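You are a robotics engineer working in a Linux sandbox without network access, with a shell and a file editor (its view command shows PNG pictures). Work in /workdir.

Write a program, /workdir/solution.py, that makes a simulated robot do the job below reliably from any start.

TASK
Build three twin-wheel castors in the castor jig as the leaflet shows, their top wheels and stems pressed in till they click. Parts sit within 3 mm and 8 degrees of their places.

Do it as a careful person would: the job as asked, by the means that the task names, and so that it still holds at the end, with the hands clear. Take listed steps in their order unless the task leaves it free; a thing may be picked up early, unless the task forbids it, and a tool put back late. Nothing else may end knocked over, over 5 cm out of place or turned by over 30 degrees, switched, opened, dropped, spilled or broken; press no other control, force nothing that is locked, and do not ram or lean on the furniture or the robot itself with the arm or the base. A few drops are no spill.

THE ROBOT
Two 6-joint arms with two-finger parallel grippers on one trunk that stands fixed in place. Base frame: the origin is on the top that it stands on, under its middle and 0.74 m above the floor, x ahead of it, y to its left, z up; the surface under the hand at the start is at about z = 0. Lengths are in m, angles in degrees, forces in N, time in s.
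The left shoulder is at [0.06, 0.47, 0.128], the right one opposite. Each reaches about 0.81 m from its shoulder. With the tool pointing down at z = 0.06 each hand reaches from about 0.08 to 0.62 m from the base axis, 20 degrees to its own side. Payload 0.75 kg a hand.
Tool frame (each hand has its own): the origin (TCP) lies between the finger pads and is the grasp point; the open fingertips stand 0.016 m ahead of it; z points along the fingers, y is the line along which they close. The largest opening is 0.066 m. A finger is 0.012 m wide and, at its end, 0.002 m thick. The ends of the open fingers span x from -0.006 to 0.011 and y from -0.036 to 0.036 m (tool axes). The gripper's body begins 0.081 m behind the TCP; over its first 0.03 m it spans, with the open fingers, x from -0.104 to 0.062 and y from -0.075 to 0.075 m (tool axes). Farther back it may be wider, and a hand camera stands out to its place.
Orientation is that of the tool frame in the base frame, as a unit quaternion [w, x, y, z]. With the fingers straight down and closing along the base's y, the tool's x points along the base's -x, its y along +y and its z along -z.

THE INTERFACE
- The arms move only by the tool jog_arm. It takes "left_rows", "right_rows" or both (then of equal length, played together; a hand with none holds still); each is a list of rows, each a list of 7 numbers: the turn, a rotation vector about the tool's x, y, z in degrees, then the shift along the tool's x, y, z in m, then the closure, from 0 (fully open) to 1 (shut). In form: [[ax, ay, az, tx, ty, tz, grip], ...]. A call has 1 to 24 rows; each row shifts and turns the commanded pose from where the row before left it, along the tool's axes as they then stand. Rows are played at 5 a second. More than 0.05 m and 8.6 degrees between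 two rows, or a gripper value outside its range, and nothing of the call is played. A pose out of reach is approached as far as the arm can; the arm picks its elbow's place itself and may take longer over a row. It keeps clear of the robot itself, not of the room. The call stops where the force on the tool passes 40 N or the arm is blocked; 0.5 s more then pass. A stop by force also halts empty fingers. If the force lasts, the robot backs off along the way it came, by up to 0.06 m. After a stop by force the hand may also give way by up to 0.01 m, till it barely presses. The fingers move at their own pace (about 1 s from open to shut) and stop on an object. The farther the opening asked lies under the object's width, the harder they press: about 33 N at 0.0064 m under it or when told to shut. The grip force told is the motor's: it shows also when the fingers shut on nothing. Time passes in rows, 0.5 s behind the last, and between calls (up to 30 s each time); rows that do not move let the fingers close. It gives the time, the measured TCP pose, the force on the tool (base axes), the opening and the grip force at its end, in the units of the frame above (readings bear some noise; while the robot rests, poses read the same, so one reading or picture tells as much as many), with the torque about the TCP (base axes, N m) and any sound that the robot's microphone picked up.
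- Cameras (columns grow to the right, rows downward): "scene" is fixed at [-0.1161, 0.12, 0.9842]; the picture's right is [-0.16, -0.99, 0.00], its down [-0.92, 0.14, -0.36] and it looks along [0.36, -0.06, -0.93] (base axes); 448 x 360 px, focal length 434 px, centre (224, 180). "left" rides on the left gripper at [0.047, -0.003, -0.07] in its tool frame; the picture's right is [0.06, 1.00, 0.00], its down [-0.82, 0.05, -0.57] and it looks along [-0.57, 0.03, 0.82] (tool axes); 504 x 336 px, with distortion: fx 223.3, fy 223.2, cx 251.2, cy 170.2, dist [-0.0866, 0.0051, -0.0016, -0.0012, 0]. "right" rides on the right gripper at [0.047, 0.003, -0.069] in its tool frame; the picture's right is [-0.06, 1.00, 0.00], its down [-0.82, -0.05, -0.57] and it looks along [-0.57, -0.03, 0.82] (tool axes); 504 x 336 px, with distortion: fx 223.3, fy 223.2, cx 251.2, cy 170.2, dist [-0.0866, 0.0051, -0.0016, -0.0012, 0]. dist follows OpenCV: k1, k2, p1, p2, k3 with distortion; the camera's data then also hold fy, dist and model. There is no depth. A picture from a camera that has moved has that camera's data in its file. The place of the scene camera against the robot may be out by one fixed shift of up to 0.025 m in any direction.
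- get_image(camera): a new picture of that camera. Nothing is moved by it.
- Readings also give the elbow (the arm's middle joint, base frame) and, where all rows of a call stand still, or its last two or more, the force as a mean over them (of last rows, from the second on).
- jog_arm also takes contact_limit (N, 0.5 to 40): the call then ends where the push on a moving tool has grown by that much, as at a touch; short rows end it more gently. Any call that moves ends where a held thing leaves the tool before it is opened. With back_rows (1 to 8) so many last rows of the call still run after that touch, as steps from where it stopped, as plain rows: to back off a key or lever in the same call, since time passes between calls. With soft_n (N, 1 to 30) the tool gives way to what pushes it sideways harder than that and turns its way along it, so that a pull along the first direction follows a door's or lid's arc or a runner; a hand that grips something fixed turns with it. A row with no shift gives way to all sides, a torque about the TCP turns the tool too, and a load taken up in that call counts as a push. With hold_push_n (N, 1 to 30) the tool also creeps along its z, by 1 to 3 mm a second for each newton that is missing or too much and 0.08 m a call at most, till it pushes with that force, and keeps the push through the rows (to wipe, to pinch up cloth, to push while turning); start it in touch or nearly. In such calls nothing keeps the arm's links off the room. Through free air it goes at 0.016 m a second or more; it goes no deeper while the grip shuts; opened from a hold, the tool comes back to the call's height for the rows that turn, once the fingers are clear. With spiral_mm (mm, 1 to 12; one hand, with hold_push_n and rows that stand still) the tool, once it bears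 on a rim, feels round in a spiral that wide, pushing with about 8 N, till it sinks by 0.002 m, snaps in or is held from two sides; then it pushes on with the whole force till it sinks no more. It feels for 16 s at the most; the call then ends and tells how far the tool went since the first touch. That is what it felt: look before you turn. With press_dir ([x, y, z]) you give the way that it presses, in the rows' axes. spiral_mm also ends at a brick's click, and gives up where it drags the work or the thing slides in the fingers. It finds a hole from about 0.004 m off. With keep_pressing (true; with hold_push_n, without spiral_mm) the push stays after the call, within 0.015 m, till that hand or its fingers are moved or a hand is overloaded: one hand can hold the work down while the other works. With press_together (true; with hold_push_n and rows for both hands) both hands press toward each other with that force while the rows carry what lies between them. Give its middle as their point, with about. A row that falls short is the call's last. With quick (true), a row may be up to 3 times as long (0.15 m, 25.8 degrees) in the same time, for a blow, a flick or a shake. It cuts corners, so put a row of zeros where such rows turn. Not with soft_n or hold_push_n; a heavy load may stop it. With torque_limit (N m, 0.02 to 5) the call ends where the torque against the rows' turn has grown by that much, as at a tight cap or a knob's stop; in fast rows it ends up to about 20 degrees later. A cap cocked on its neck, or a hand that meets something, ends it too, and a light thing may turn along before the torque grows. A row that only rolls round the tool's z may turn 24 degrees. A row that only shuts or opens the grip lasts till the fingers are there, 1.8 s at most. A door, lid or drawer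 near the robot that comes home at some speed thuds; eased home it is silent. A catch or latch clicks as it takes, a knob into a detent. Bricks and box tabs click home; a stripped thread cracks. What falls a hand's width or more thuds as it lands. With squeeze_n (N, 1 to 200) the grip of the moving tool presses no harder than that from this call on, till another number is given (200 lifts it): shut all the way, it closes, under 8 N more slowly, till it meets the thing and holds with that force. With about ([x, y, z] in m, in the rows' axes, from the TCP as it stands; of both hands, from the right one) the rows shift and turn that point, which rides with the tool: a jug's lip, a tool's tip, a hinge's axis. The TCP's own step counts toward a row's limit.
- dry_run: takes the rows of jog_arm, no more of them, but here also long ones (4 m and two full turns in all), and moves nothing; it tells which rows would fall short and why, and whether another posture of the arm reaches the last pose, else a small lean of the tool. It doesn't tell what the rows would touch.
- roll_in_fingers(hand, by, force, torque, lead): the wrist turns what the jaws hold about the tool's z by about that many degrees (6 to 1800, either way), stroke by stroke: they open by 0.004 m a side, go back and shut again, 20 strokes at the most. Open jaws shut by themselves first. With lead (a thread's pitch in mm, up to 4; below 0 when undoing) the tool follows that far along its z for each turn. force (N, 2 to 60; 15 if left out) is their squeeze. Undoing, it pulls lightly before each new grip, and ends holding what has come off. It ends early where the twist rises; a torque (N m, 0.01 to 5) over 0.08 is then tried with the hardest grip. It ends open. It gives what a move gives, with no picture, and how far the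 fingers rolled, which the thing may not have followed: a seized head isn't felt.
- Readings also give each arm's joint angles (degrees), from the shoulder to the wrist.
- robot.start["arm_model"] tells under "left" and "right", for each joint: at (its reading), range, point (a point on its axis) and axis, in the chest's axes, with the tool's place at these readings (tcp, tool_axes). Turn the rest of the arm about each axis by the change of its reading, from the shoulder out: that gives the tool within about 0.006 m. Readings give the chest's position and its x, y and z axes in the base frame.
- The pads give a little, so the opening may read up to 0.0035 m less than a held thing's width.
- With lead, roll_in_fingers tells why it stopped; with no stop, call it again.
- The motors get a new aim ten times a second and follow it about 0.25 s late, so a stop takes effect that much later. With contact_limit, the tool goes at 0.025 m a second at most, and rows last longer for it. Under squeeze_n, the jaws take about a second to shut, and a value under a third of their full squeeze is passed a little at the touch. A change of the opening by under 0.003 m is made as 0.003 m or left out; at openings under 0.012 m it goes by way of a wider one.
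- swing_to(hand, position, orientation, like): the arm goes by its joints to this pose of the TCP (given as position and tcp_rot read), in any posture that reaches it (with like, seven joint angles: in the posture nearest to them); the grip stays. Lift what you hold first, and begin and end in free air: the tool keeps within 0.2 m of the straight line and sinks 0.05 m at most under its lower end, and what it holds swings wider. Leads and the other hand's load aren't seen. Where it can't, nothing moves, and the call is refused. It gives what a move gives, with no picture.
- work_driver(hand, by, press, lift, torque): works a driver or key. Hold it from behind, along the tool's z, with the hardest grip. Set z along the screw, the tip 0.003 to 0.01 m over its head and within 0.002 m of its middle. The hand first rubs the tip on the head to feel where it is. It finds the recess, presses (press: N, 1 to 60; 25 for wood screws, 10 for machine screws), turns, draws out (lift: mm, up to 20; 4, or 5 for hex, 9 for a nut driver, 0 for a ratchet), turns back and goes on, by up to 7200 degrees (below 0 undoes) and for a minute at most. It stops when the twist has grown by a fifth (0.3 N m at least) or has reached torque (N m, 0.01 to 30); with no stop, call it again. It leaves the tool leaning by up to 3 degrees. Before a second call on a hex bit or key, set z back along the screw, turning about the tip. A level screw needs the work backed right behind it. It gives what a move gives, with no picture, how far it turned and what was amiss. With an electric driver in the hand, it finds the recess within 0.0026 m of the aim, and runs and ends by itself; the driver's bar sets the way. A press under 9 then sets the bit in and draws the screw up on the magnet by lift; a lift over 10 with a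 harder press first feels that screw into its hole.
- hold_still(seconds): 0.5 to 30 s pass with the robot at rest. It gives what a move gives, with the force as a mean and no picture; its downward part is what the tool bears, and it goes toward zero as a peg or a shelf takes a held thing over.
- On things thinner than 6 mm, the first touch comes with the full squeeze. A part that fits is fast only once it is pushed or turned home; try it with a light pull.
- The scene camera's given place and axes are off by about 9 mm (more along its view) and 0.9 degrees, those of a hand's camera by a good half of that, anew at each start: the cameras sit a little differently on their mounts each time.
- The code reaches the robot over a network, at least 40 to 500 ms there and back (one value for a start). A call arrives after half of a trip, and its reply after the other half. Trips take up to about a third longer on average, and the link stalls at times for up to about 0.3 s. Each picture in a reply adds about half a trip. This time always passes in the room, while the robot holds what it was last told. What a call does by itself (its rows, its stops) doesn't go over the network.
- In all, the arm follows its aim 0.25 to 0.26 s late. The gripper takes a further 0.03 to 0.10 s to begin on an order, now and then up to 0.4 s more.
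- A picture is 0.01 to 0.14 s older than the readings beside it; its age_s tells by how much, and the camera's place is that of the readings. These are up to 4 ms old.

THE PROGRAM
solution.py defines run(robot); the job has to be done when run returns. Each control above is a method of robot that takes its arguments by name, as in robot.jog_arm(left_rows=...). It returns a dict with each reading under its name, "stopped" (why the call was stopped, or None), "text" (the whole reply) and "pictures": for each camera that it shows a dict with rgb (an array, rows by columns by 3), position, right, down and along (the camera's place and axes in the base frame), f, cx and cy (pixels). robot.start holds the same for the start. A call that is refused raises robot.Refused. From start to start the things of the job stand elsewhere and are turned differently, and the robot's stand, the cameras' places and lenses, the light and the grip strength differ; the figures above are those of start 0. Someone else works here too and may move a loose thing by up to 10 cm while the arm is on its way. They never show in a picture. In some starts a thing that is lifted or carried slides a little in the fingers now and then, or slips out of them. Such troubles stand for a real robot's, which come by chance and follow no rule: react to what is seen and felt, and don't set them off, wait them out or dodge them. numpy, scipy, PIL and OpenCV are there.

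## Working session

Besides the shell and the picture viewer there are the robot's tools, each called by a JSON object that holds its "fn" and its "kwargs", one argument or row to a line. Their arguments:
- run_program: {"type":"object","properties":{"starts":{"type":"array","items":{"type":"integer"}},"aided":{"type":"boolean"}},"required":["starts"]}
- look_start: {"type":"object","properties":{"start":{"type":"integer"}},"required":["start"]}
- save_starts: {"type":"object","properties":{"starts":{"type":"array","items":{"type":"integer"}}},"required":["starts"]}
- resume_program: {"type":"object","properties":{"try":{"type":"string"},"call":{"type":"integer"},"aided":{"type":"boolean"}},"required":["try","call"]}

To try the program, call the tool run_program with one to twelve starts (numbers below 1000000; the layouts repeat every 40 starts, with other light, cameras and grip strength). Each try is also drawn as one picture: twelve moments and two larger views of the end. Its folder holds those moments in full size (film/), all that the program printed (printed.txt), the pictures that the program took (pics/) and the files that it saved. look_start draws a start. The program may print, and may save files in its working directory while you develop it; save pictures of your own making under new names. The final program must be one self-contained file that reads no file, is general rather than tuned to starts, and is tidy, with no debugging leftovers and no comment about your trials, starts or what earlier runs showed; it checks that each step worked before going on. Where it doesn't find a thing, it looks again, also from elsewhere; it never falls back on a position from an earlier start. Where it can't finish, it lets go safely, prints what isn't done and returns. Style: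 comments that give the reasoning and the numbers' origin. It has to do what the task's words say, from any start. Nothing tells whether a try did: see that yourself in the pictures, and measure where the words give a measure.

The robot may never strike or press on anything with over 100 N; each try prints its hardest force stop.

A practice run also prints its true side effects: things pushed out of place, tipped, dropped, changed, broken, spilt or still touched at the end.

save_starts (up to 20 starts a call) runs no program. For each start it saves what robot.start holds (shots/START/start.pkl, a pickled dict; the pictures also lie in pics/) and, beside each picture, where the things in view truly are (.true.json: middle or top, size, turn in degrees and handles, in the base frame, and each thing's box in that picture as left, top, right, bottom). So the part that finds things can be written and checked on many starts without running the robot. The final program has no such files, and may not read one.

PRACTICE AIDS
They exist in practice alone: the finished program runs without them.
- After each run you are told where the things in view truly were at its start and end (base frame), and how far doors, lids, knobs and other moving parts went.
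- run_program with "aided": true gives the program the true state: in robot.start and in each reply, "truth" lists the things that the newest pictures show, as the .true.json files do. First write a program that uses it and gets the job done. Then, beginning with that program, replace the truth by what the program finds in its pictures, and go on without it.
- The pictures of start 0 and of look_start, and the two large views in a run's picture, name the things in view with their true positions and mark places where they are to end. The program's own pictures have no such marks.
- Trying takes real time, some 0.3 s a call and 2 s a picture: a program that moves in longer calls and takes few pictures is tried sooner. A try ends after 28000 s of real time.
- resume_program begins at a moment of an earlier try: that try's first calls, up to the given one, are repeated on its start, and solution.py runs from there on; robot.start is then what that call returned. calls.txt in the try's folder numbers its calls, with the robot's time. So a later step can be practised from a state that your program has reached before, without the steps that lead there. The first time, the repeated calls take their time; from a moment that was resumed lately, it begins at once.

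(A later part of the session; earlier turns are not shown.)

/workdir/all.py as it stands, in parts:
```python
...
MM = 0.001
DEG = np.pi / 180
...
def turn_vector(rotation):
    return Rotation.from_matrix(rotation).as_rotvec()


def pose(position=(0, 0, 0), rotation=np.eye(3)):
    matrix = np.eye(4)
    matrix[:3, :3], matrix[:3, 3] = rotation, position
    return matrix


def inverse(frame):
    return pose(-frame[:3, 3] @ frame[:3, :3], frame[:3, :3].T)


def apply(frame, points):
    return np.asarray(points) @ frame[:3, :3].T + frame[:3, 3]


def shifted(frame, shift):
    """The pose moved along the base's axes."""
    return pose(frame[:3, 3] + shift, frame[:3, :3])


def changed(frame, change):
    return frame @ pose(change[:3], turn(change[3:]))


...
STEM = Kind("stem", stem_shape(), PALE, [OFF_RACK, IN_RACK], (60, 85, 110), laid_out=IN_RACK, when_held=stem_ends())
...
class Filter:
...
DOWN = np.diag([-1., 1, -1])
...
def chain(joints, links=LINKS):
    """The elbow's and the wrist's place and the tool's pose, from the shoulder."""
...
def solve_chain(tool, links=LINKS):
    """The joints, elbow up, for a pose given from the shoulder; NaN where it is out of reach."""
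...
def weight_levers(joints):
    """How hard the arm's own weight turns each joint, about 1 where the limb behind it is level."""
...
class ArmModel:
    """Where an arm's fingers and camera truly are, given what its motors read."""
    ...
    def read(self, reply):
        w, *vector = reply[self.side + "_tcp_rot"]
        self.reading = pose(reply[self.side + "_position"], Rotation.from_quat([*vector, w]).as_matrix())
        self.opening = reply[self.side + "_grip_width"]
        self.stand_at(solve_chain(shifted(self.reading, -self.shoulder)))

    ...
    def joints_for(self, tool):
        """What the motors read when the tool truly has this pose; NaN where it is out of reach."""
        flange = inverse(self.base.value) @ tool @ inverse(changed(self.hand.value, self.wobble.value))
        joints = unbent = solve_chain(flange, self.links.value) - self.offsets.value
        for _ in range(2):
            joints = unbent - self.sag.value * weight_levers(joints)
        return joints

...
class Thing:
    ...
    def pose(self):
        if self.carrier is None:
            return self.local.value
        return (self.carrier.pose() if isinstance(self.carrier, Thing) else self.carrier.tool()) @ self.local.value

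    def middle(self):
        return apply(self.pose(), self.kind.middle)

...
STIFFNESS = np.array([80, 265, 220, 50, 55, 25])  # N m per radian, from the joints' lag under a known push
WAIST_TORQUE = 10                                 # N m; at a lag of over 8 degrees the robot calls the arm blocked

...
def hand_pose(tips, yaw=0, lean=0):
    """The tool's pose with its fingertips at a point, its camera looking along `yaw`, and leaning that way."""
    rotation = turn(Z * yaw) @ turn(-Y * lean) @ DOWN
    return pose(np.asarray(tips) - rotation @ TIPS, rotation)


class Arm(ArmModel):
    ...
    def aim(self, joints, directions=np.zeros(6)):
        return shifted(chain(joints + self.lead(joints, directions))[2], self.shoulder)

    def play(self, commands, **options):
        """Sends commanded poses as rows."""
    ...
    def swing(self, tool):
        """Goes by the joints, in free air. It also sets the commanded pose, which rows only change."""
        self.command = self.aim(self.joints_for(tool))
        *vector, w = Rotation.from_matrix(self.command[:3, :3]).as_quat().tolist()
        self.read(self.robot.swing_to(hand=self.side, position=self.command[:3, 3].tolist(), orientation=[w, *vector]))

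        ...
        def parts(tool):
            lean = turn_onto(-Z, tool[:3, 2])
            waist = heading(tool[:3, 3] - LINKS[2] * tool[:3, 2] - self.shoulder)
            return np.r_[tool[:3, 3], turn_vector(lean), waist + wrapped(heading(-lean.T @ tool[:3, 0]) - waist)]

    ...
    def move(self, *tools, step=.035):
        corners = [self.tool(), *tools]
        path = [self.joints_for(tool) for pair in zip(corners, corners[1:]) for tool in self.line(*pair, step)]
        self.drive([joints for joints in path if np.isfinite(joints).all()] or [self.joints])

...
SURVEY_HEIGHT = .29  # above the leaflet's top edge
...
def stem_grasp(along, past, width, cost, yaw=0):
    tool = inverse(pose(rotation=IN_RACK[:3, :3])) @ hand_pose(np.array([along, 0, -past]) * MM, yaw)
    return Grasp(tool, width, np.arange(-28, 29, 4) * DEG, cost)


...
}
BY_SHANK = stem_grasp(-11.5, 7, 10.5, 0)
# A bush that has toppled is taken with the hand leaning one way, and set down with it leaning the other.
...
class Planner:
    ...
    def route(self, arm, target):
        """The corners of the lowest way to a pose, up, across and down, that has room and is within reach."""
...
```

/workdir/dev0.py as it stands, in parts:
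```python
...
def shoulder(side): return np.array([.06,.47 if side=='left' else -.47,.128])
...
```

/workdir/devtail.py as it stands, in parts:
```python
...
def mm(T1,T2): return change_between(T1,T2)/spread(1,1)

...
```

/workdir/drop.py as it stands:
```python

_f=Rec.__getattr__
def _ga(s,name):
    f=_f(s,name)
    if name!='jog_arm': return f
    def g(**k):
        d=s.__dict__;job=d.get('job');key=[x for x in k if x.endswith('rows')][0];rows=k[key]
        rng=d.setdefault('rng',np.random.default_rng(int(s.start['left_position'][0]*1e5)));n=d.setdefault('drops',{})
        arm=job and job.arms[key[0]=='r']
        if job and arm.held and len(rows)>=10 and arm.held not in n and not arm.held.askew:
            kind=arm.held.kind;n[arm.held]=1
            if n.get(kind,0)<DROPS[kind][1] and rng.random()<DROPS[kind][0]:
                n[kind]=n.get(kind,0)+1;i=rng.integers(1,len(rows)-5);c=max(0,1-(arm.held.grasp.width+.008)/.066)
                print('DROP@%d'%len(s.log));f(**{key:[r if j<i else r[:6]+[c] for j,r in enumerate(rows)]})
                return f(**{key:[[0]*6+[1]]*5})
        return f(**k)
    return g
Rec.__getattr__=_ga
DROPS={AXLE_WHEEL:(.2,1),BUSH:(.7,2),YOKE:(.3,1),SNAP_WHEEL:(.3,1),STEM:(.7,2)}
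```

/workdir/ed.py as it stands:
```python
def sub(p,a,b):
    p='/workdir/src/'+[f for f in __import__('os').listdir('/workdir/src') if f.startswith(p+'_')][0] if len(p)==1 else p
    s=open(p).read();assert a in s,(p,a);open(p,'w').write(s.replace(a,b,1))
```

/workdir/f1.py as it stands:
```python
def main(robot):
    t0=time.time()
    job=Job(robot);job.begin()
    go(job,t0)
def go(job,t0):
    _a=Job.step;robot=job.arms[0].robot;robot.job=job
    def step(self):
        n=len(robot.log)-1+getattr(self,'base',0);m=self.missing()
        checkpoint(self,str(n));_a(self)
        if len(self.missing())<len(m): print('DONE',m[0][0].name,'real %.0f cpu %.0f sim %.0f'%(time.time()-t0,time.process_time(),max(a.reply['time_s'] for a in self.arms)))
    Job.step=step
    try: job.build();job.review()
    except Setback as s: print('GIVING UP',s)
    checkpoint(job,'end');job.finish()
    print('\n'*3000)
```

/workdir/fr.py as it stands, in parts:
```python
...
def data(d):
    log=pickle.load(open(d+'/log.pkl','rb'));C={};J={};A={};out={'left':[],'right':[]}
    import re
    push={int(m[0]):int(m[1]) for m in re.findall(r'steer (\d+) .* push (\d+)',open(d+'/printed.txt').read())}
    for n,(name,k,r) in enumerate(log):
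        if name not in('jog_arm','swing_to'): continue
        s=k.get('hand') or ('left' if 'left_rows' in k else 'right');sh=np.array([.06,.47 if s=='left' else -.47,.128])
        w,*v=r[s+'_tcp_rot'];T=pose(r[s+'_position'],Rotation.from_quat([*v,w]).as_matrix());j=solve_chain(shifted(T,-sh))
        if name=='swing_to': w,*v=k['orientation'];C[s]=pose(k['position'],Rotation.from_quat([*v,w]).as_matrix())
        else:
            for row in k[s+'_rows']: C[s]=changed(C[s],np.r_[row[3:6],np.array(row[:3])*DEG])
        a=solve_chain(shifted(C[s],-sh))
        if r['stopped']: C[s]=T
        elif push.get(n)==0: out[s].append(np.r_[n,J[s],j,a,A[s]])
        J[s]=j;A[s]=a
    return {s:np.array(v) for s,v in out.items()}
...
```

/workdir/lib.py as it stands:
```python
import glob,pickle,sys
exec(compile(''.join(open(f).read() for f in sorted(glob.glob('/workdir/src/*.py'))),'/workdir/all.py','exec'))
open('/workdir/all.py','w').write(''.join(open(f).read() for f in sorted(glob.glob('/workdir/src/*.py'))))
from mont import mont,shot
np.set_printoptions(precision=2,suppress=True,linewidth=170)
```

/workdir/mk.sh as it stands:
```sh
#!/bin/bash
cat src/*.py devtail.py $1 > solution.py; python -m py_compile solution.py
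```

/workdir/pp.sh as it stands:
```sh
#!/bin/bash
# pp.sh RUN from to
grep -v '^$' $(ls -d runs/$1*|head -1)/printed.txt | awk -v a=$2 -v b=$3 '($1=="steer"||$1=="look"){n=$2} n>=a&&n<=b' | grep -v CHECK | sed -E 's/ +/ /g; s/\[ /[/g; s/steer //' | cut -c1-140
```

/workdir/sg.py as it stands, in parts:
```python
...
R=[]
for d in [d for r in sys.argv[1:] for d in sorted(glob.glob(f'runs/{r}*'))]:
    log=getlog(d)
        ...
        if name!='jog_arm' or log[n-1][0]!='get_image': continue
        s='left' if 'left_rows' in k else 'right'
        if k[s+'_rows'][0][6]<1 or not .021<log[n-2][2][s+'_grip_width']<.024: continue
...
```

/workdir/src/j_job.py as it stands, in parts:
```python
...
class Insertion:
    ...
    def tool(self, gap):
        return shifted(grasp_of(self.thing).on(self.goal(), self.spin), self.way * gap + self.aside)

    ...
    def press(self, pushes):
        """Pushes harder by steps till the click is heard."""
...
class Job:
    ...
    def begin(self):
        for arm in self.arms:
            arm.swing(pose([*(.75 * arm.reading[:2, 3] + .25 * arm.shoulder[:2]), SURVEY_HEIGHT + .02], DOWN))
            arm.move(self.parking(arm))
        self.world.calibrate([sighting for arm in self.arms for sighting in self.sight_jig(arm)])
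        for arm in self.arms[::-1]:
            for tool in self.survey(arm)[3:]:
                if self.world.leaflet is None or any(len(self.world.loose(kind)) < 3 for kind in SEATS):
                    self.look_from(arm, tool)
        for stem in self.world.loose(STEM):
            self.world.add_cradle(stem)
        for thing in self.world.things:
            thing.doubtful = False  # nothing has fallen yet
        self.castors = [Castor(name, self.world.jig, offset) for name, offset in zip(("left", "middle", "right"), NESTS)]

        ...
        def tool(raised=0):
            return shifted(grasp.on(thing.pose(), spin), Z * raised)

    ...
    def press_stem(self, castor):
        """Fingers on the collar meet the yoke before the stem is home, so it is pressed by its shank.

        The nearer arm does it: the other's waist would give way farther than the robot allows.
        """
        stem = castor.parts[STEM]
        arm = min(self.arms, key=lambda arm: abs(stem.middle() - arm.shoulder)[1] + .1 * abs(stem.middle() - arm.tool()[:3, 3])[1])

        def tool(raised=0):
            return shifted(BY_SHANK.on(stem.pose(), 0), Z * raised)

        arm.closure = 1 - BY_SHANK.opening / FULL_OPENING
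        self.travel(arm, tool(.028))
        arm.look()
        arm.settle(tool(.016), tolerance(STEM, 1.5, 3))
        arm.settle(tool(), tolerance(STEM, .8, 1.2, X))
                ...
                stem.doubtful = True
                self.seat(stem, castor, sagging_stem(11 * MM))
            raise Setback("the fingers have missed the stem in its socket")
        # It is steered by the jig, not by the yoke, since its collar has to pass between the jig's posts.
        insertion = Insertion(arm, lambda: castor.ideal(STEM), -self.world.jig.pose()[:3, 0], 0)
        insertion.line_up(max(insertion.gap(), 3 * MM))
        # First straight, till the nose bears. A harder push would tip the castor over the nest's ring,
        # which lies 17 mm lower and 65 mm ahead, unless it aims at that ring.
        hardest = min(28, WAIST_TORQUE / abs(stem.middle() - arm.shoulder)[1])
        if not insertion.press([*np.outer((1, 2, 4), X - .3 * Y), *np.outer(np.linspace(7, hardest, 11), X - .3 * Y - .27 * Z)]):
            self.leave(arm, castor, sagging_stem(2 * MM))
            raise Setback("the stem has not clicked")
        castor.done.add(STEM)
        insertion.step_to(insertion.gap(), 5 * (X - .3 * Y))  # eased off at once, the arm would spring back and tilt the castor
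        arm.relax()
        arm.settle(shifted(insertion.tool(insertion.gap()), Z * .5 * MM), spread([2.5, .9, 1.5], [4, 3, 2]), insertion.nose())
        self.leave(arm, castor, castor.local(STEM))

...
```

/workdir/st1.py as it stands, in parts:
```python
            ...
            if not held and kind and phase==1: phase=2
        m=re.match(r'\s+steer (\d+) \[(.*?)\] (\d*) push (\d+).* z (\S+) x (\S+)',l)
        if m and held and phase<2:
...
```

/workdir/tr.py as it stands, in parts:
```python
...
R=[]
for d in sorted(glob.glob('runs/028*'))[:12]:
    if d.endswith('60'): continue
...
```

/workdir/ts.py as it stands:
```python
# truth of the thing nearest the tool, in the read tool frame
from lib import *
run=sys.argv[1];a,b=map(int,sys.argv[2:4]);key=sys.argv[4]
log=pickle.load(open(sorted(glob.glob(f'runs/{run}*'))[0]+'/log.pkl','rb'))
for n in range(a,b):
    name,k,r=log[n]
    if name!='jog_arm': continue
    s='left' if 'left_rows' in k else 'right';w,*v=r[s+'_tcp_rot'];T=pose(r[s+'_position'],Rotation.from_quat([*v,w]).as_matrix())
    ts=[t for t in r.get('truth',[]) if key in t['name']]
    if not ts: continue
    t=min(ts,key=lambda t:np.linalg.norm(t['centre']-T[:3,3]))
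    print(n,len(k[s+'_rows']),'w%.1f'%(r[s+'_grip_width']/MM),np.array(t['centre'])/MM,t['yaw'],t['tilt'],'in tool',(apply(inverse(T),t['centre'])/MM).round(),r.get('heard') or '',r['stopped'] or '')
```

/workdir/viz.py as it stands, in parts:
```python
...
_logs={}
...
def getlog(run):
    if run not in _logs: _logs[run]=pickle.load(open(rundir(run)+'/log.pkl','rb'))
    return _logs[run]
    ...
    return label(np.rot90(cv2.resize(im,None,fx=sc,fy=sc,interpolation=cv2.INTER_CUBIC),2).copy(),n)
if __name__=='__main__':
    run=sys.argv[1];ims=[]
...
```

```bash
cd /workdir && python ts.py 030 34 56 stem;python ts.py 030 47 54 yoke; ./pp.sh 030 58 90
```

```text
34 2 w23.0 [256.  21.  31.] -98.0 103 in tool [-3.  1. 10.]  
36 3 w9.4 [256.  20.  30.] -98.0 103 in tool [-4.  2. 10.]  
37 3 w9.4 [257.  22.  38.] -91.0 92 in tool [-5.  4.  9.]  
38 2 w9.4 [255.  16.  34.] -90.0 91 in tool [-6.  3.  9.]  
39 2 w9.4 [255.  16.  34.] -90.0 91 in tool [-6.  3.  9.]  
40 2 w9.4 [255.  18.  33.] -90.0 91 in tool [-6.  4.  9.]  
41 2 w9.4 [256.  18.  34.] -91.0 91 in tool [-6.  3.  9.]  
42 2 w9.4 [260.  17.  34.] -91.0 91 in tool [-6.  4.  9.]  
43 2 w9.4 [264.  17.  34.] -91.0 91 in tool [-5.  3.  9.]  
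44 2 w9.4 [265.  18.  34.] -91.0 92 in tool [-5.  3.  8.]  
45 2 w9.4 [265.  18.  34.] -91.0 93 in tool [-5.  3.  8.]  
46 2 w9.4 [265.  18.  34.] -91.0 94 in tool [-5.  3.  8.]  
47 2 w9.4 [265.  18.  34.] -91.0 94 in tool [-5.  3.  8.]  
48 2 w9.4 [265.  18.  33.] -91.0 94 in tool [-5.  3.  9.]  
49 2 w9.4 [265.  18.  33.] -91.0 94 in tool [-4.  3.  7.]  
50 2 w9.4 [266.  18.  33.] -91.0 94 in tool [-4.  3.  7.]  
51 2 w9.4 [266.  18.  34.] -91.0 94 in tool [-3.  3.  6.]  
52 2 w9.4 [264.  18.  34.] -91.0 94 in tool [-2.  4.  6.]  stopped in row 2 (right hand): the arm was blocked; the commanded pose is now the measured one
53 2 w9.4 [264.  20.  35.] -91.0 94 in tool [-2.  4.  6.]  
54 3 w22.3 [265.  20.  34.] -93.0 92 in tool [-2.  3.  9.]  
55 8 w22.3 [265.  20.  34.] -93.0 92 in tool [ 2.  0. 59.]  
47 2 w9.4 [294.  -1.  35.] -92.0 92 in tool [-33. -17.   9.]  
48 2 w9.4 [294.  -1.  35.] -92.0 92 in tool [-33. -17.   9.]  
49 2 w9.4 [294.  -1.  35.] -92.0 92 in tool [-32. -17.   7.]  
50 2 w9.4 [294.  -1.  35.] -92.0 92 in tool [-32. -17.   7.]  
51 2 w9.4 [294.  -1.  35.] -91.0 92 in tool [-30. -17.   6.]  
52 2 w9.4 [293.   0.  35.] -91.0 92 in tool [-30. -15.   6.]  stopped in row 2 (right hand): the arm was blocked; the commanded pose is now the measured one
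53 2 w9.4 [293.   1.  37.] -92.0 92 in tool [-30. -16.   6.]  
 look 58 right ji le st* to* yo* st* 
 59 [2.4 5.1 10.6 1.7 -1. -0.6] 01234 push 0 [-0.4, 3.0, 3.6] z 52.6 x 251.9 
 60 [-0.2 0.5 4.4 -0. -0.4 -0.5] 0134 push 0 [0.3, 1.2, 2.7] z 46.3 x 249.2 
 61 [-0.2 0.4 3.1 -0.2 -0.4 -0.4] 134 push 0 [1.0, 1.8, 3.0] z 45.0 x 249.2 
 62 [-0.3 0.6 2.8 -0.2 -0.4 -0.4] 134 push 0 [0.2, 2.2, 3.6] z 44.7 x 249.1 
 63 [-1.1 -1.2 -1.5 -1.8 -0.1 -0.2] 134 push 0 [-2.3, -8.2, 0.5] z 24.4 x 248.4 
 64 [-0.1 -0.5 0.7 -1.5 -0.7 0. ] 134 push 0 [3.4, 8.9, -3.3] z 26.6 x 249.4 
 look 65 right ji le st* st* to* yo* st* 
 67 [-0.3 1.5 4.1 -0.2 -0.4 -0.3] 01345 push 0 [6.7, 17.6, -2.3] z 38.7 x 276.5 
 68 [0.1 -1.1 2. -1. -0.5 0. ] 134 push 0 [-3.3, -7.4, 2.3] z 36.6 x 276.9 
 70 [1.9 1. 5.8 0.4 -0.7 -0.3] 012345 push 1 [-0.4, 3.2, 0.8] z 40.4 x 281.5 
 71 [0.9 1.4 7.2 0.6 -0.4 -0.2] 012345 push 2 [-3.0, 0.0, -0.7] z 41.8 x 283.4 
 72 [-0.6 1.9 7.4 0.7 -0.6 0. ] 012345 push 4 [-7.1, -3.8, -1.6] z 42.0 x 283.9 
 73 [-0.6 1.7 7.6 0.7 -0.6 0. ] 012345 push 8 [-8.7, 6.0, 1.6] z 42.2 x 284.3 
 74 [-0.2 1.8 8.9 0.6 -0.6 0. ] 012345 push 9 [-16.6, -12.1, 0.0] z 43.5 x 285.1 
 75 [-0.8 2. 8.9 0.7 -0.7 0. ] 012345 push 10 [-13.5, -3.4, 4.2] z 43.5 x 285.3 
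 76 [-0.9 2. 8.8 0.7 -0.7 0. ] 012345 push 12 [-15.7, -2.4, 3.6] z 43.4 x 285.4 
 77 [-0.8 2.1 8.8 0.7 -0.7 0. ] 012345 push 13 [-19.1, -8.1, 3.2] z 43.4 x 285.6 
 78 [-0.7 2.1 8.7 0.7 -0.7 0. ] 012345 push 15 [-17.4, 2.1, 6.4] z 43.3 x 285.9 
 79 [-0.3 2.2 9. 0.7 -0.8 0. ] 012345 push 16 [-20.7, -6.7, 4.5] z 43.6 x 286.6 
 80 [2.1 1.7 8.9 1. -0.9 -0.3] 012345 push 18 [-20.7, -3.9, 5.9] z 43.5 x 289.7 
 81 [-0.5 2.6 11. 1. -0.8 -0.3] 012345 push 19 [-2.6, -5.2, -0.3] z 45.6 x 290.2 snap
 82 [0.4 2.6 10.9 1.1 -0.7 -0.1] 012345 push 5 [-8.2, -1.8, 3.0] z 45.5 x 290.6 
 84 [-0.9 1.5 9.6 0.2 -0.6 0.2] 134 push 0 [-6.9, -14.9, 0.0] z 44.7 x 289.5 
 85 [-1.5 1.9 8.4 -0.1 -0.9 0.4] 134 push 0 [-7.9, -13.1, 2.2] z 43.5 x 288.9 
 86 [-1.9 2.4 6.9 -0.3 -1.1 0.6] 134 push 0 [-3.1, -1.5, 3.1] z 42.0 x 288.4 
 87 [-2.4 2.5 6.4 -0.8 -1.6 1. ] 134 push 0 [-4.3, -5.1, 4.1] z 41.5 x 288.0 
 88 [-3.5 1.7 4.3 -1.5 -1.8 1.3] 134 push 0 [-8.8, -13.1, 2.3] z 39.4 x 286.8 
 89 [-3.6 3. 2.9 -0.4 -0.7 0.5] 0134 push 0 [-0.2, 5.7, 5.7] z 38.0 x 286.8 
```

```bash
cd /workdir && cat > so.py <<'E'
from viz import *
from viz import _logs
import re
for d in sorted(glob.glob('runs/0[23]*')):
    try: log=getlog(d)
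    except Exception: continue
    txt=open(d+'/printed.txt').read();c=0
    for n,(name,k,r) in enumerate(log):
        if name=='jog_arm' and r['stopped'] and 'leaves' not in r['stopped'] and c<2:
            s='left' if 'left_rows' in k else 'right';c+=1
            nxt=[(int(m[1]),np.array(m[2].split(),float)[2]) for m in re.finditer(r'steer (\d+) \[(.*?)\]',txt) if int(m[1])>n and s+'_rows' in log[int(m[1])][1]]
            print(d[5:],n,re.sub(r'.*hand\): ','',r['stopped'])[:34],' '.join('%d:%.0f'%x for x in nxt[:4]+nxt[20:23]))
    _logs.clear()
E
python so.py
```

```text
022_start5 467 the arm was blocked; the commanded 470:10 471:7 472:5 473:3 525:1 526:8
023_start10 449 the arm was blocked; the commanded 450:0 451:0 452:0 453:-0 484:6 485:3 486:2
023_start4 410 the held thing left the tool; the  448:11 449:8 450:5 451:4 470:1 471:1 472:1
024_start13 437 the arm was blocked; the commanded 438:-0 439:6 440:5 441:1 472:2 473:2 474:2
024_start20 124 the held thing left the tool; the  192:7 193:5 194:4 195:5 218:4 219:5 220:2
024_start7 487 the force on the tool passed its l 488:0 489:1 490:0 491:0
024_start7 489 the force on the tool passed its l 490:0 491:0 492:1
026_start25 409 the force on the tool passed its l 503:0 504:1 505:1 506:-1 529:9 530:12 531:12
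026_start25 413 the force on the tool passed its l 503:0 504:1 505:1 506:-1 529:9 530:12 531:12
027_start31 671 the held thing left the tool; the  688:4 689:3 690:4 691:1 721:0 722:-0 723:1
027_start35 389 the held thing left the tool; the  405:1 407:4 408:1 410:0 441:1 442:1 443:1
027_start36 505 the arm was blocked; the commanded 
027_start37 463 the arm was blocked; the commanded 464:-1 465:8 466:2 467:1
027_start39 533 the arm was blocked; the commanded 534:-1 535:3 536:4 537:4
028_start58 490 the arm was blocked; the commanded 491:6
028_start60 104 the held thing left the tool; the  121:1 122:1 123:2 124:2 208:1 215:1 216:1
028_start60 135 the force on the tool passed its l 199:3 201:1 203:1 204:1 287:2 288:2 289:2
030_start59 52 the arm was blocked; the commanded 59:11 60:4 61:3 62:3 82:11 84:10 85:8
030_start59 81 the arm was blocked; the commanded 82:11 84:10 85:8 86:7
```

```bash
cd /workdir && cat > x1.py <<'E'
def main(robot):
    job=Job(robot);a=job.arms[1]
    P=hand_pose([.25,-.15,.2])
    def probe(tag):
        r=[]
        for s in (1,-1):
            c=a.command;a.play([shifted(c,Z*s*.02)]*2+[c]*4);r.append(a.reading[:3,3]-c[:3,3])
        print(tag,np.mean(r,0)/MM,r[0]/MM,r[1]/MM)
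    a.swing(P);probe('swing')
    for s in (-1,1):
        c=a.command;a.play([shifted(c,Z*s*.03)],contact_limit=.5);print(a.reply['stopped'],(a.reading-c)[:3,3]/MM);probe('stop')
    t=a.reply['time_s'];r=a.reading;a.swing(a.tool());print('swing in place',mm(r,a.reading));probe('swing');print(a.reply['time_s']-t)
    print(a.reply['text'][:600])
E
./mk.sh x1.py
```

```text
(no output)
```

{"fn": "run_program", "kwargs": {
  "starts": [0],
  "aided": true
}}

```text
start 0: the program ran to its end; ended at 19 s after 12 calls; force stops 0; side effects: none; picture: runs/031_start0/film.png
truly, at the start (base frame, m): axle wheel middle [0.135, 0.007, 0.021], turned -167.0 degrees; brass bush middle [0.218, -0.043, 0.008], turned 101.0 degrees; castor yoke middle [0.349, 0.171, 0.008], turned -78.0 degrees; axle wheel middle [0.373, 0.031, 0.021], turned -169.0 degrees; brass bush middle [0.14, 0.089, 0.008], turned 93.0 degrees; castor yoke middle [0.401, 0.266, 0.008], turned -125.0 degrees; axle wheel middle [0.245, 0.323, 0.021], turned 21.0 degrees; brass bush middle [0.217, 0.266, 0.008], turned 86.0 degrees; castor yoke middle [0.352, 0.425, 0.008], turned -111.0 degrees; snap wheel middle [0.374, -0.074, 0.008], turned 71.0 degrees; castor stem middle [0.237, -0.215, 0.021], turned -90.0 degrees; snap wheel middle [0.102, -0.23, 0.008], turned 166.0 degrees; castor stem middle [0.237, -0.261, 0.021], turned -90.0 degrees; snap wheel middle [0.351, -0.219, 0.008], turned -122.0 degrees; castor stem middle [0.237, -0.306, 0.021], turned -90.0 degrees; leaflet middle [0.586, 0.045, 0.133], turned -86.0 degrees
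truly, at the end (base frame, m): axle wheel middle [0.135, 0.007, 0.021], turned -167.0 degrees; brass bush middle [0.218, -0.043, 0.008], turned 101.0 degrees; castor yoke middle [0.349, 0.171, 0.008], turned -78.0 degrees; axle wheel middle [0.373, 0.031, 0.021], turned -169.0 degrees; brass bush middle [0.14, 0.089, 0.008], turned 93.0 degrees; castor yoke middle [0.401, 0.266, 0.008], turned -125.0 degrees; axle wheel middle [0.245, 0.323, 0.021], turned 21.0 degrees; brass bush middle [0.217, 0.266, 0.008], turned 86.0 degrees; castor yoke middle [0.352, 0.425, 0.008], turned -111.0 degrees; snap wheel middle [0.374, -0.074, 0.008], turned 71.0 degrees; castor stem middle [0.237, -0.215, 0.021], turned -90.0 degrees; snap wheel middle [0.102, -0.23, 0.008], turned 166.0 degrees; castor stem middle [0.237, -0.261, 0.021], turned -90.0 degrees; snap wheel middle [0.351, -0.219, 0.008], turned -122.0 degrees; castor stem middle [0.237, -0.306, 0.021], turned -90.0 degrees; leaflet middle [0.586, 0.045, 0.133], turned -86.0 degrees
swing [  0.77  -1.14 -12.44] [ 1.77 -0.24 -9.24] [ -0.23  -2.04 -15.64]
stopped in row 1 (right hand): the force on the tool changed by as much as was asked; the commanded pose now lies on the row's line, as far along as the tool got [  0.77  -0.54 -15.84]
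stop [-0.2 -0.2 -1.1] [0.3 0.4 0.9] [-0.7 -0.8 -3.1]
stopped in row 1 (right hand): the force on the tool changed by as much as was asked; the commanded pose now lies on the row's line, as far along as the tool got [0.3 0.8 0.5]
stop [-0.45 -0.9  -4.55] [ 0.2  0.1 -2.2] [-1.1 -1.9 -6.9]
swing in place [-0.3   0.5  -0.11 -0.11 -0.11  0.  ]
swing [-0.9  -1.27 -8.47] [-0.1   0.08 -6.22] [ -1.7   -2.62 -10.72]
4.5
time_s: 18.8
left_position: [0.3125, 0.1654, 0.2574]
left_tcp_rot: [-0.007, 0.002, 1.0, 0.007]
left_wrist_force: [0.3, -0.6, 0.0]
left_mean force: [0.33, -0.57, 0.36]
left_torque: [0.03, -0.02, 0.04]
left_grip_width: 0.066
left_grasp_force: 0.1
left_joint angles: [50.3, 8.3, 0.0, 73.9, 0.2, 99.0, 50.1]
left_elbow: [0.1249, 0.3909, 0.4159]
right_position: [0.2523, -0.1529, 0.1997]
right_tcp_rot: [-0.005, -0.001, 1.0, -0.008]
right_wrist_force: [-1.1, -2.1, -4.4]
right_mean force: [-1.46, -2.17, -4.46]
right_torque: [0.16, 0.0, -0.09]
right_grip_width: 0.066
right_grasp_force: 0.1
right_joint an
```

```bash
cd /workdir && cat > x1.py <<'E'
def main(robot):
    job=Job(robot);a=job.arms[1]
    P=hand_pose([.25,-.15,.2])
    def probe(tag):
        r=[]
        for s in (1,-1):
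            c=a.command;a.play([shifted(c,Z*s*.02)]*2+[shifted(c,Z*s*.01),shifted(c,Z*s*.004)]+[c]*3);r.append(a.reading[:3,3]-c[:3,3])
        print(tag,np.mean(r,0)/MM,r[0][2]/MM,r[1][2]/MM,'model',(a.reading-a.aim(a.joints))[:3,3]/MM,c[:3,3]/MM)
    a.swing(P);probe('swing');probe('again')
    a.swing(P);probe('swing2')
    a.swing(a.tool());probe('swing in place')
    for s in (-1,1):
        c=a.command;a.play([shifted(c,Z*s*.03)],contact_limit=.5);probe('stop');probe('again')
        a.swing(a.tool());probe('swing in place')
    a.swing(P);probe('swing')
E
./mk.sh x1.py
```

```text
(no output)
```

{"fn": "resume_program", "kwargs": {
  "try": "031_start0",
  "call": 1,
  "aided": true
}}

```text
start 0: the program ran to its end; ended at 53 s after 30 calls; force stops 0; side effects: none; picture: runs/032_start0/film.png
truly, at the start (base frame, m): axle wheel middle [0.135, 0.007, 0.021], turned -167.0 degrees; brass bush middle [0.218, -0.043, 0.008], turned 101.0 degrees; castor yoke middle [0.349, 0.171, 0.008], turned -78.0 degrees; axle wheel middle [0.373, 0.031, 0.021], turned -169.0 degrees; brass bush middle [0.14, 0.089, 0.008], turned 93.0 degrees; castor yoke middle [0.401, 0.266, 0.008], turned -125.0 degrees; axle wheel middle [0.245, 0.323, 0.021], turned 21.0 degrees; brass bush middle [0.217, 0.266, 0.008], turned 86.0 degrees; castor yoke middle [0.352, 0.425, 0.008], turned -111.0 degrees; snap wheel middle [0.374, -0.074, 0.008], turned 71.0 degrees; castor stem middle [0.237, -0.215, 0.021], turned -90.0 degrees; snap wheel middle [0.102, -0.23, 0.008], turned 166.0 degrees; castor stem middle [0.237, -0.261, 0.021], turned -90.0 degrees; snap wheel middle [0.351, -0.219, 0.008], turned -122.0 degrees; castor stem middle [0.237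, -0.306, 0.021], turned -90.0 degrees; leaflet middle [0.586, 0.045, 0.133], turned -86.0 degrees
truly, at the end (base frame, m): axle wheel middle [0.135, 0.007, 0.021], turned -167.0 degrees; brass bush middle [0.218, -0.043, 0.008], turned 101.0 degrees; castor yoke middle [0.349, 0.171, 0.008], turned -78.0 degrees; axle wheel middle [0.373, 0.031, 0.021], turned -169.0 degrees; brass bush middle [0.14, 0.089, 0.008], turned 93.0 degrees; castor yoke middle [0.401, 0.266, 0.008], turned -125.0 degrees; axle wheel middle [0.245, 0.323, 0.021], turned 21.0 degrees; brass bush middle [0.217, 0.266, 0.008], turned 86.0 degrees; castor yoke middle [0.352, 0.425, 0.008], turned -111.0 degrees; snap wheel middle [0.374, -0.074, 0.008], turned 71.0 degrees; castor stem middle [0.237, -0.215, 0.021], turned -90.0 degrees; snap wheel middle [0.102, -0.23, 0.008], turned 166.0 degrees; castor stem middle [0.237, -0.261, 0.021], turned -90.0 degrees; snap wheel middle [0.351, -0.219, 0.008], turned -122.0 degrees; castor stem middle [0.237, -0.306, 0.021], turned -90.0 degrees; leaflet middle [0.586, 0.045, 0.133], turned -86.0 degrees
swing [  1.07  -1.14 -11.94] -9.33620745421107 -14.53620745421108 model [-0.4  -0.66 -8.32] [ 253.53 -149.46  224.34]
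again [  0.92  -0.79 -10.89] -8.636207454211064 -13.136207454211068 model [-0.38 -0.63 -8.33] [ 253.53 -149.46  224.34]
swing2 [  0.87  -0.84 -10.04] -7.736207454211081 -12.336207454211072 model [-0.37 -0.62 -8.32] [ 253.53 -149.46  224.34]
swing in place [-0.42 -0.72 -9.47] -7.322067064973986 -11.622067064973985 model [-0.42 -0.69 -8.29] [ 254.07 -150.58  220.32]
stop [-0.5 -0.7 -0.9] 1.5000000000000013 -3.299999999999997 model [-0.46 -0.76 -8.25] [ 253.7 -151.3  208.6]
again [-0.3  -0.65 -2.55] -0.5000000000000004 -4.600000000000021 model [-0.48 -0.78 -8.27] [ 253.7 -151.3  208.6]
swing in place [-0.63 -1.08 -8.37] -6.965691940775787 -9.765691940775811 model [-0.5  -0.82 -8.23] [ 253.28 -152.22  212.27]
stop [-0.8 -1.3 -3.5] -1.3999999999999846 -5.599999999999993 model [-0.49 -0.8  -8.21] [ 253.2 -152.4  209. ]
again [-0.4  -0.65 -3.35] -1.3999999999999846 -5.299999999999999 model [-0.48 -0.79 -8.23] [ 253.2 -152.4  209. ]
swing in place [-0.53 -0.89 -8.23] -5.832693321986021 -10.632693321986048 model [-0.51 -0.84 -8.21] [ 252.78 -153.21  211.93]
swing [  0.67  -1.29 -10.49] -7.9362074542110586 -13.036207454211079 model [-0.38 -0.63 -8.31] [ 253.53 -149.46  224.34]
```

```bash
cd /workdir && cat > sy.py <<'E'
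from viz import *
from viz import _logs
def jac(q):
    T=chain(q)[2];return np.stack([np.r_[(chain(q+e)[2]-T)[:3,3],turn_vector(chain(q+e)[2][:3,:3]@T[:3,:3].T)]/1e-5 for e in np.eye(6)*1e-5],1)
def data(d,side,upto=700):
    log=getlog(d);a=ArmModel(side,Filter());c=None;R=[]
    for n,(name,k,r) in enumerate(log[:upto]):
        if name=='swing_to' and k['hand']==side: w,*v=k['orientation'];c=pose(k['position'],Rotation.from_quat([*v,w]).as_matrix())
        elif name=='jog_arm' and side+'_rows' in k:
            for row in k[side+'_rows']: c=changed(c,np.r_[row[3:6],np.array(row[:3])*DEG])
        else: continue
        a.read(r)
        if r['stopped']: c=a.reading
        q=a.joints;lag=solve_chain(shifted(c,-a.shoulder))-q+np.array([0,.15+.92*weight_levers(q)[1],.55,0,0,0])*DEG
        R.append(np.r_[n,bool(r['stopped'])+2*(name=='swing_to'),lag/DEG,-np.r_[r[side+'_wrist_force'],r[side+'_torque']]@jac(q)/STIFFNESS/DEG,weight_levers(q)])
    _logs.clear();return np.array(R)
if __name__=='__main__':
    R=data('032','right')
    for r in R: print(int(r[0]),int(r[1]),r[2:8]-r[8:14]) if r[1] or r[0]<4 else 0
    A=[]
    for d in sorted(glob.glob('runs/028*'))[:5]:
        for s in('left','right'):
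            R=data(d,s);R=R[:np.r_[np.flatnonzero(R[:,1]==1),len(R)][0]];e=R[:,2:8]-R[:,8:14];print(d[-2:],s[0],e.mean(0),e.std(0));A.append(R-R.mean(0))
    A=np.vstack(A)
    for j in range(6):
        M=A[:,[8+j,14+j]];c=np.linalg.lstsq(M,A[:,2+j],rcond=None)[0];print(j,c,(A[:,2+j]-M@c).std().round(3))
E
python sy.py
```

```text
1 2 [ 0.19 -0.69 -0.07 -0.25 -2.29  0.11]
2 0 [ 0.16 -0.49 -0.34 -0.24 -2.22  0.16]
3 0 [-0.03 -0.07 -0.39 -0.37  0.    0.02]
6 2 [ 0.15 -0.08 -0.1  -0.16  0.06 -0.01]
9 2 [ 0.24  0.03 -0.07  0.13 -0.79  0.12]
12 1 [ 0.09  0.79  0.16  0.13 -0.97 -0.02]
17 2 [ 0.12  0.02 -0.26  0.15 -0.56  0.12]
20 1 [ 0.14  0.63  0.1   0.08 -0.6   0.07]
25 2 [ 0.2  -0.02 -0.45  0.33 -0.95 -0.02]
28 2 [-0.02 -0.05  0.03 -0.27  0.19 -0.02]
44 l [ 0.    0.25  0.12 -0.04  0.26  0.  ] [0.21 0.38 0.34 0.22 1.15 0.22]
44 r [0.01 0.24 0.08 0.05 0.11 0.02] [0.26 0.46 0.38 0.22 1.37 0.24]
47 l [-0.01  0.2   0.09 -0.01  0.21 -0.04] [0.2  0.38 0.35 0.22 1.19 0.2 ]
47 r [-0.05  0.21  0.06  0.09  0.01  0.  ] [0.2  0.38 0.42 0.24 1.12 0.23]
48 l [-0.01  0.19  0.13 -0.03  0.11  0.01] [0.21 0.41 0.43 0.2  1.39 0.18]
48 r [-0.02  0.26  0.08  0.07  0.15  0.02] [0.2  0.35 0.3  0.25 0.99 0.2 ]
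54 l [-0.01  0.24  0.16 -0.09  0.32 -0.03] [0.2  0.32 0.33 0.24 0.95 0.23]
54 r [-0.04  0.24 -0.01  0.03 -0.05  0.04] [0.22 0.44 0.47 0.21 1.3  0.22]
58 l [ 0.05  0.24  0.05 -0.    0.07  0.01] [0.19 0.4  0.45 0.2  1.25 0.17]
58 r [-0.05  0.22  0.11  0.11  0.19 -0.01] [0.19 0.41 0.36 0.26 1.2  0.23]
0 [0.99 0.  ] 0.204
1 [1.   0.16] 0.381
2 [ 0.55 -0.26] 0.265
3 [ 0.76 -0.39] 0.172
4 [ 0.13 -0.25] 0.315
5 [0.46 0.  ] 0.194
```

```bash
cd /workdir && python - <<'E'
from ed import sub
sub('h','''                self.command = self.reading  # the robot does the same at a stop
''','''                self.command, self.adrift = self.aim(self.joints), True  # the robot holds the arm about where it is
''')
sub('h','''        self.command, self.closure = self.reading, 0
''','''        self.command, self.closure = self.reading, 0
        self.adrift = True  # the robot's commanded pose may differ from `command` by some millimetres
''')
sub('h','''        self.command = self.aim(self.joints_for(tool))
        *vector, w = Rotation.from_matrix(self.command[:3, :3]).as_quat().tolist()
        self.read(self.robot.swing_to(hand=self.side, position=self.command[:3, 3].tolist(), orientation=[w, *vector]))
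''','''        command = self.aim(self.joints_for(tool))
        *vector, w = Rotation.from_matrix(command[:3, :3]).as_quat().tolist()
        with contextlib.suppress(self.robot.Refused):
            self.read(self.robot.swing_to(hand=self.side, position=command[:3, 3].tolist(), orientation=[w, *vector],
                                          like=self.reply[self.side + "_joint angles"]))
            self.command, self.adrift = command, False
''')
sub('h','''        self.read(robot.start)
''','''        self.reply = robot.start
        self.read(self.reply)
''')
sub('a','import itertools','import contextlib\nimport itertools')
sub('j','''        arm.move(*self.planner.route(arm, target))

    def look_from''','''        arm.move(*self.planner.route(arm, target))
        if arm.adrift:
            arm.swing(arm.tool())

    def look_from''')
E
cat > sl.py <<'E'
# slide of the stem in the fingers during the press
from viz import *
from viz import _logs
from collections import Counter
out=[]
for d in [d for r in sys.argv[1:] for d in sorted(glob.glob(f'runs/{r}*'))]:
    log=getlog(d);txt=open(d+'/printed.txt').read();import re
    P={int(m[1]):int(m[2]) for m in re.finditer(r'steer (\d+) .*push (\d+)',txt)}
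    for n in P:
        if P[n]==8 and P.get(n-1)==4 and P.get(n-2)==2:
            m=n
            while P.get(m+1,0)>P[m]: m+=1
            def it(i):
                name,k,r=log[i];s='left' if 'left_rows' in k else 'right';w,*v=r[s+'_tcp_rot'];T=pose(r[s+'_position'],Rotation.from_quat([*v,w]).as_matrix())
                t=min([t for t in r['truth'] if 'stem' in t['name']],key=lambda t:np.linalg.norm(t['centre']-T[:3,3]));return apply(inverse(T),t['centre'])/MM,t['tilt']-90
            try: a,b=it(n),it(m)
            except ValueError: continue
            out.append('%s:%dN%s(%.0f,%.0f,t%d)'%(d[-2:],P[m],('' if log[m][2].get('heard') else '!')+('B' if log[m][2]['stopped'] else ''),*(b[0]-a[0])[[0,2]]+.01,b[1]))
    _logs.clear()
print(' '.join(out).replace('-0','0'))
E
python sl.py 027 028
```

```text
t2:19N(0,0,t2) t2:18N(1,0,t1) t2:18N(0,-1,t4) 28:17N(0,0,t2) 28:20N(0,0,t3) 28:18N(0,0,t2) 30:16N(0,-1,t3) 30:18N(1,-1,t3) 30:19N(1,-1,t3) 31:20N(-1,0,t2) 31:17N(1,-1,t4) 32:17N(0,0,t3) 32:17N(1,0,t2) 33:17N(1,0,t3) 35:18N(-1,0,t2) 35:21N(3,-2,t0) 35:15N(0,-1,t3) 36:14N(0,0,t3) 36:19N!B(0,-1,t3) 36:18N(4,-2,t3) 36:17N(0,0,t3) 37:21N(2,-1,t2) 37:18N(3,-1,t2) 37:20NB(2,-1,t3) 38:19N(1,0,t2) 39:17N(2,-1,t2) 39:16N(0,0,t1) 39:20NB(3,0,t2) 44:14N(1,0,t3) 44:17N(0,0,t2) 44:17N(0,0,t2) 47:20N(-1,-3,t0) 47:19N(1,-1,t2) 47:19N(1,-1,t3) 47:19N(0,0,t1) 48:19N(1,0,t2) 48:18N(0,0,t3) 48:17N(1,0,t2) 54:19N(1,-1,t2) 54:17N(1,0,t3) 54:19N(2,-1,t3) 58:21N(3,-1,t2) 58:18N(1,-1,t3) 58:20NB(0,0,t3) 59:19N(2,-1,t3) 59:16N(1,0,t2) 71:21N(1,0,t2) 71:22N(1,-1,t3) 71:18N(2,-1,t4) 72:17N(0,0,t2) 72:19N(2,0,t2) 72:14N(2,0,t2) 73:18N(1,0,t2) 73:19N(1,0,t2) 73:17N(1,0,t3) 74:19N(1,0,t2) 74:20N(1,-1,t3) 74:18N(0,-1,t3) 78:16N(0,-1,t3) 78:19N(1,0,t2) 78:17N(1,0,t1)
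```

```bash
cd /workdir && python - <<'E'
from ed import sub
sub('i','BY_SHANK = stem_grasp(-11.5, 7, 10.5, 0)','BY_SHANK = stem_grasp(-10, 6.5, 10.5, 0)')
sub('j','''        The nearer arm does it: the other's waist would give way farther than the robot allows.
        """
        stem = castor.parts[STEM]
        arm = min(self.arms, key=lambda arm: abs(stem.middle() - arm.shoulder)[1] + .1 * abs(stem.middle() - arm.tool()[:3, 3])[1])
''','''        The arm with the shorter lever does it: the other's waist would give way farther than the robot allows.
        """
        stem, push = castor.parts[STEM], X - .3 * Y  # towards the axle, so that the yoke doesn't swing round it
        levers = {arm: abs(np.cross(stem.middle() - arm.shoulder, push)[2]) for arm in self.arms}
        arm = min(levers, key=levers.get)
''')
sub('j','''        hardest = min(28, WAIST_TORQUE / abs(stem.middle() - arm.shoulder)[1])
        if not insertion.press([*np.outer((1, 2, 4), X - .3 * Y), *np.outer(np.linspace(7, hardest, 11), X - .3 * Y - .27 * Z)]):
''','''        hardest = min(28, WAIST_TORQUE / levers[arm])
        if not insertion.press([*np.outer((1, 2, 4), push), *np.outer(np.linspace(7, hardest, 11), push - .27 * Z)]):
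''')
sub('j','5 * (X - .3 * Y))','5 * push)')
sub('h','WAIST_TORQUE = 10 ','WAIST_TORQUE = 11 ')
sub('j','''            arm.swing(pose([*(.75 * arm.reading[:2, 3] + .25 * arm.shoulder[:2]), SURVEY_HEIGHT + .02], DOWN))
''','''            arm.swing(pose([*(.75 * arm.reading[:2, 3] + .25 * arm.shoulder[:2]), SURVEY_HEIGHT + .02], DOWN))
''')
E
sed -i 's/    def step(self):/    def step(self):\n        if len(robot.log)>1300: raise RuntimeError("too long")/' f1.py; ./mk.sh "f1.py drop.py"
```

```text
(no output)
```

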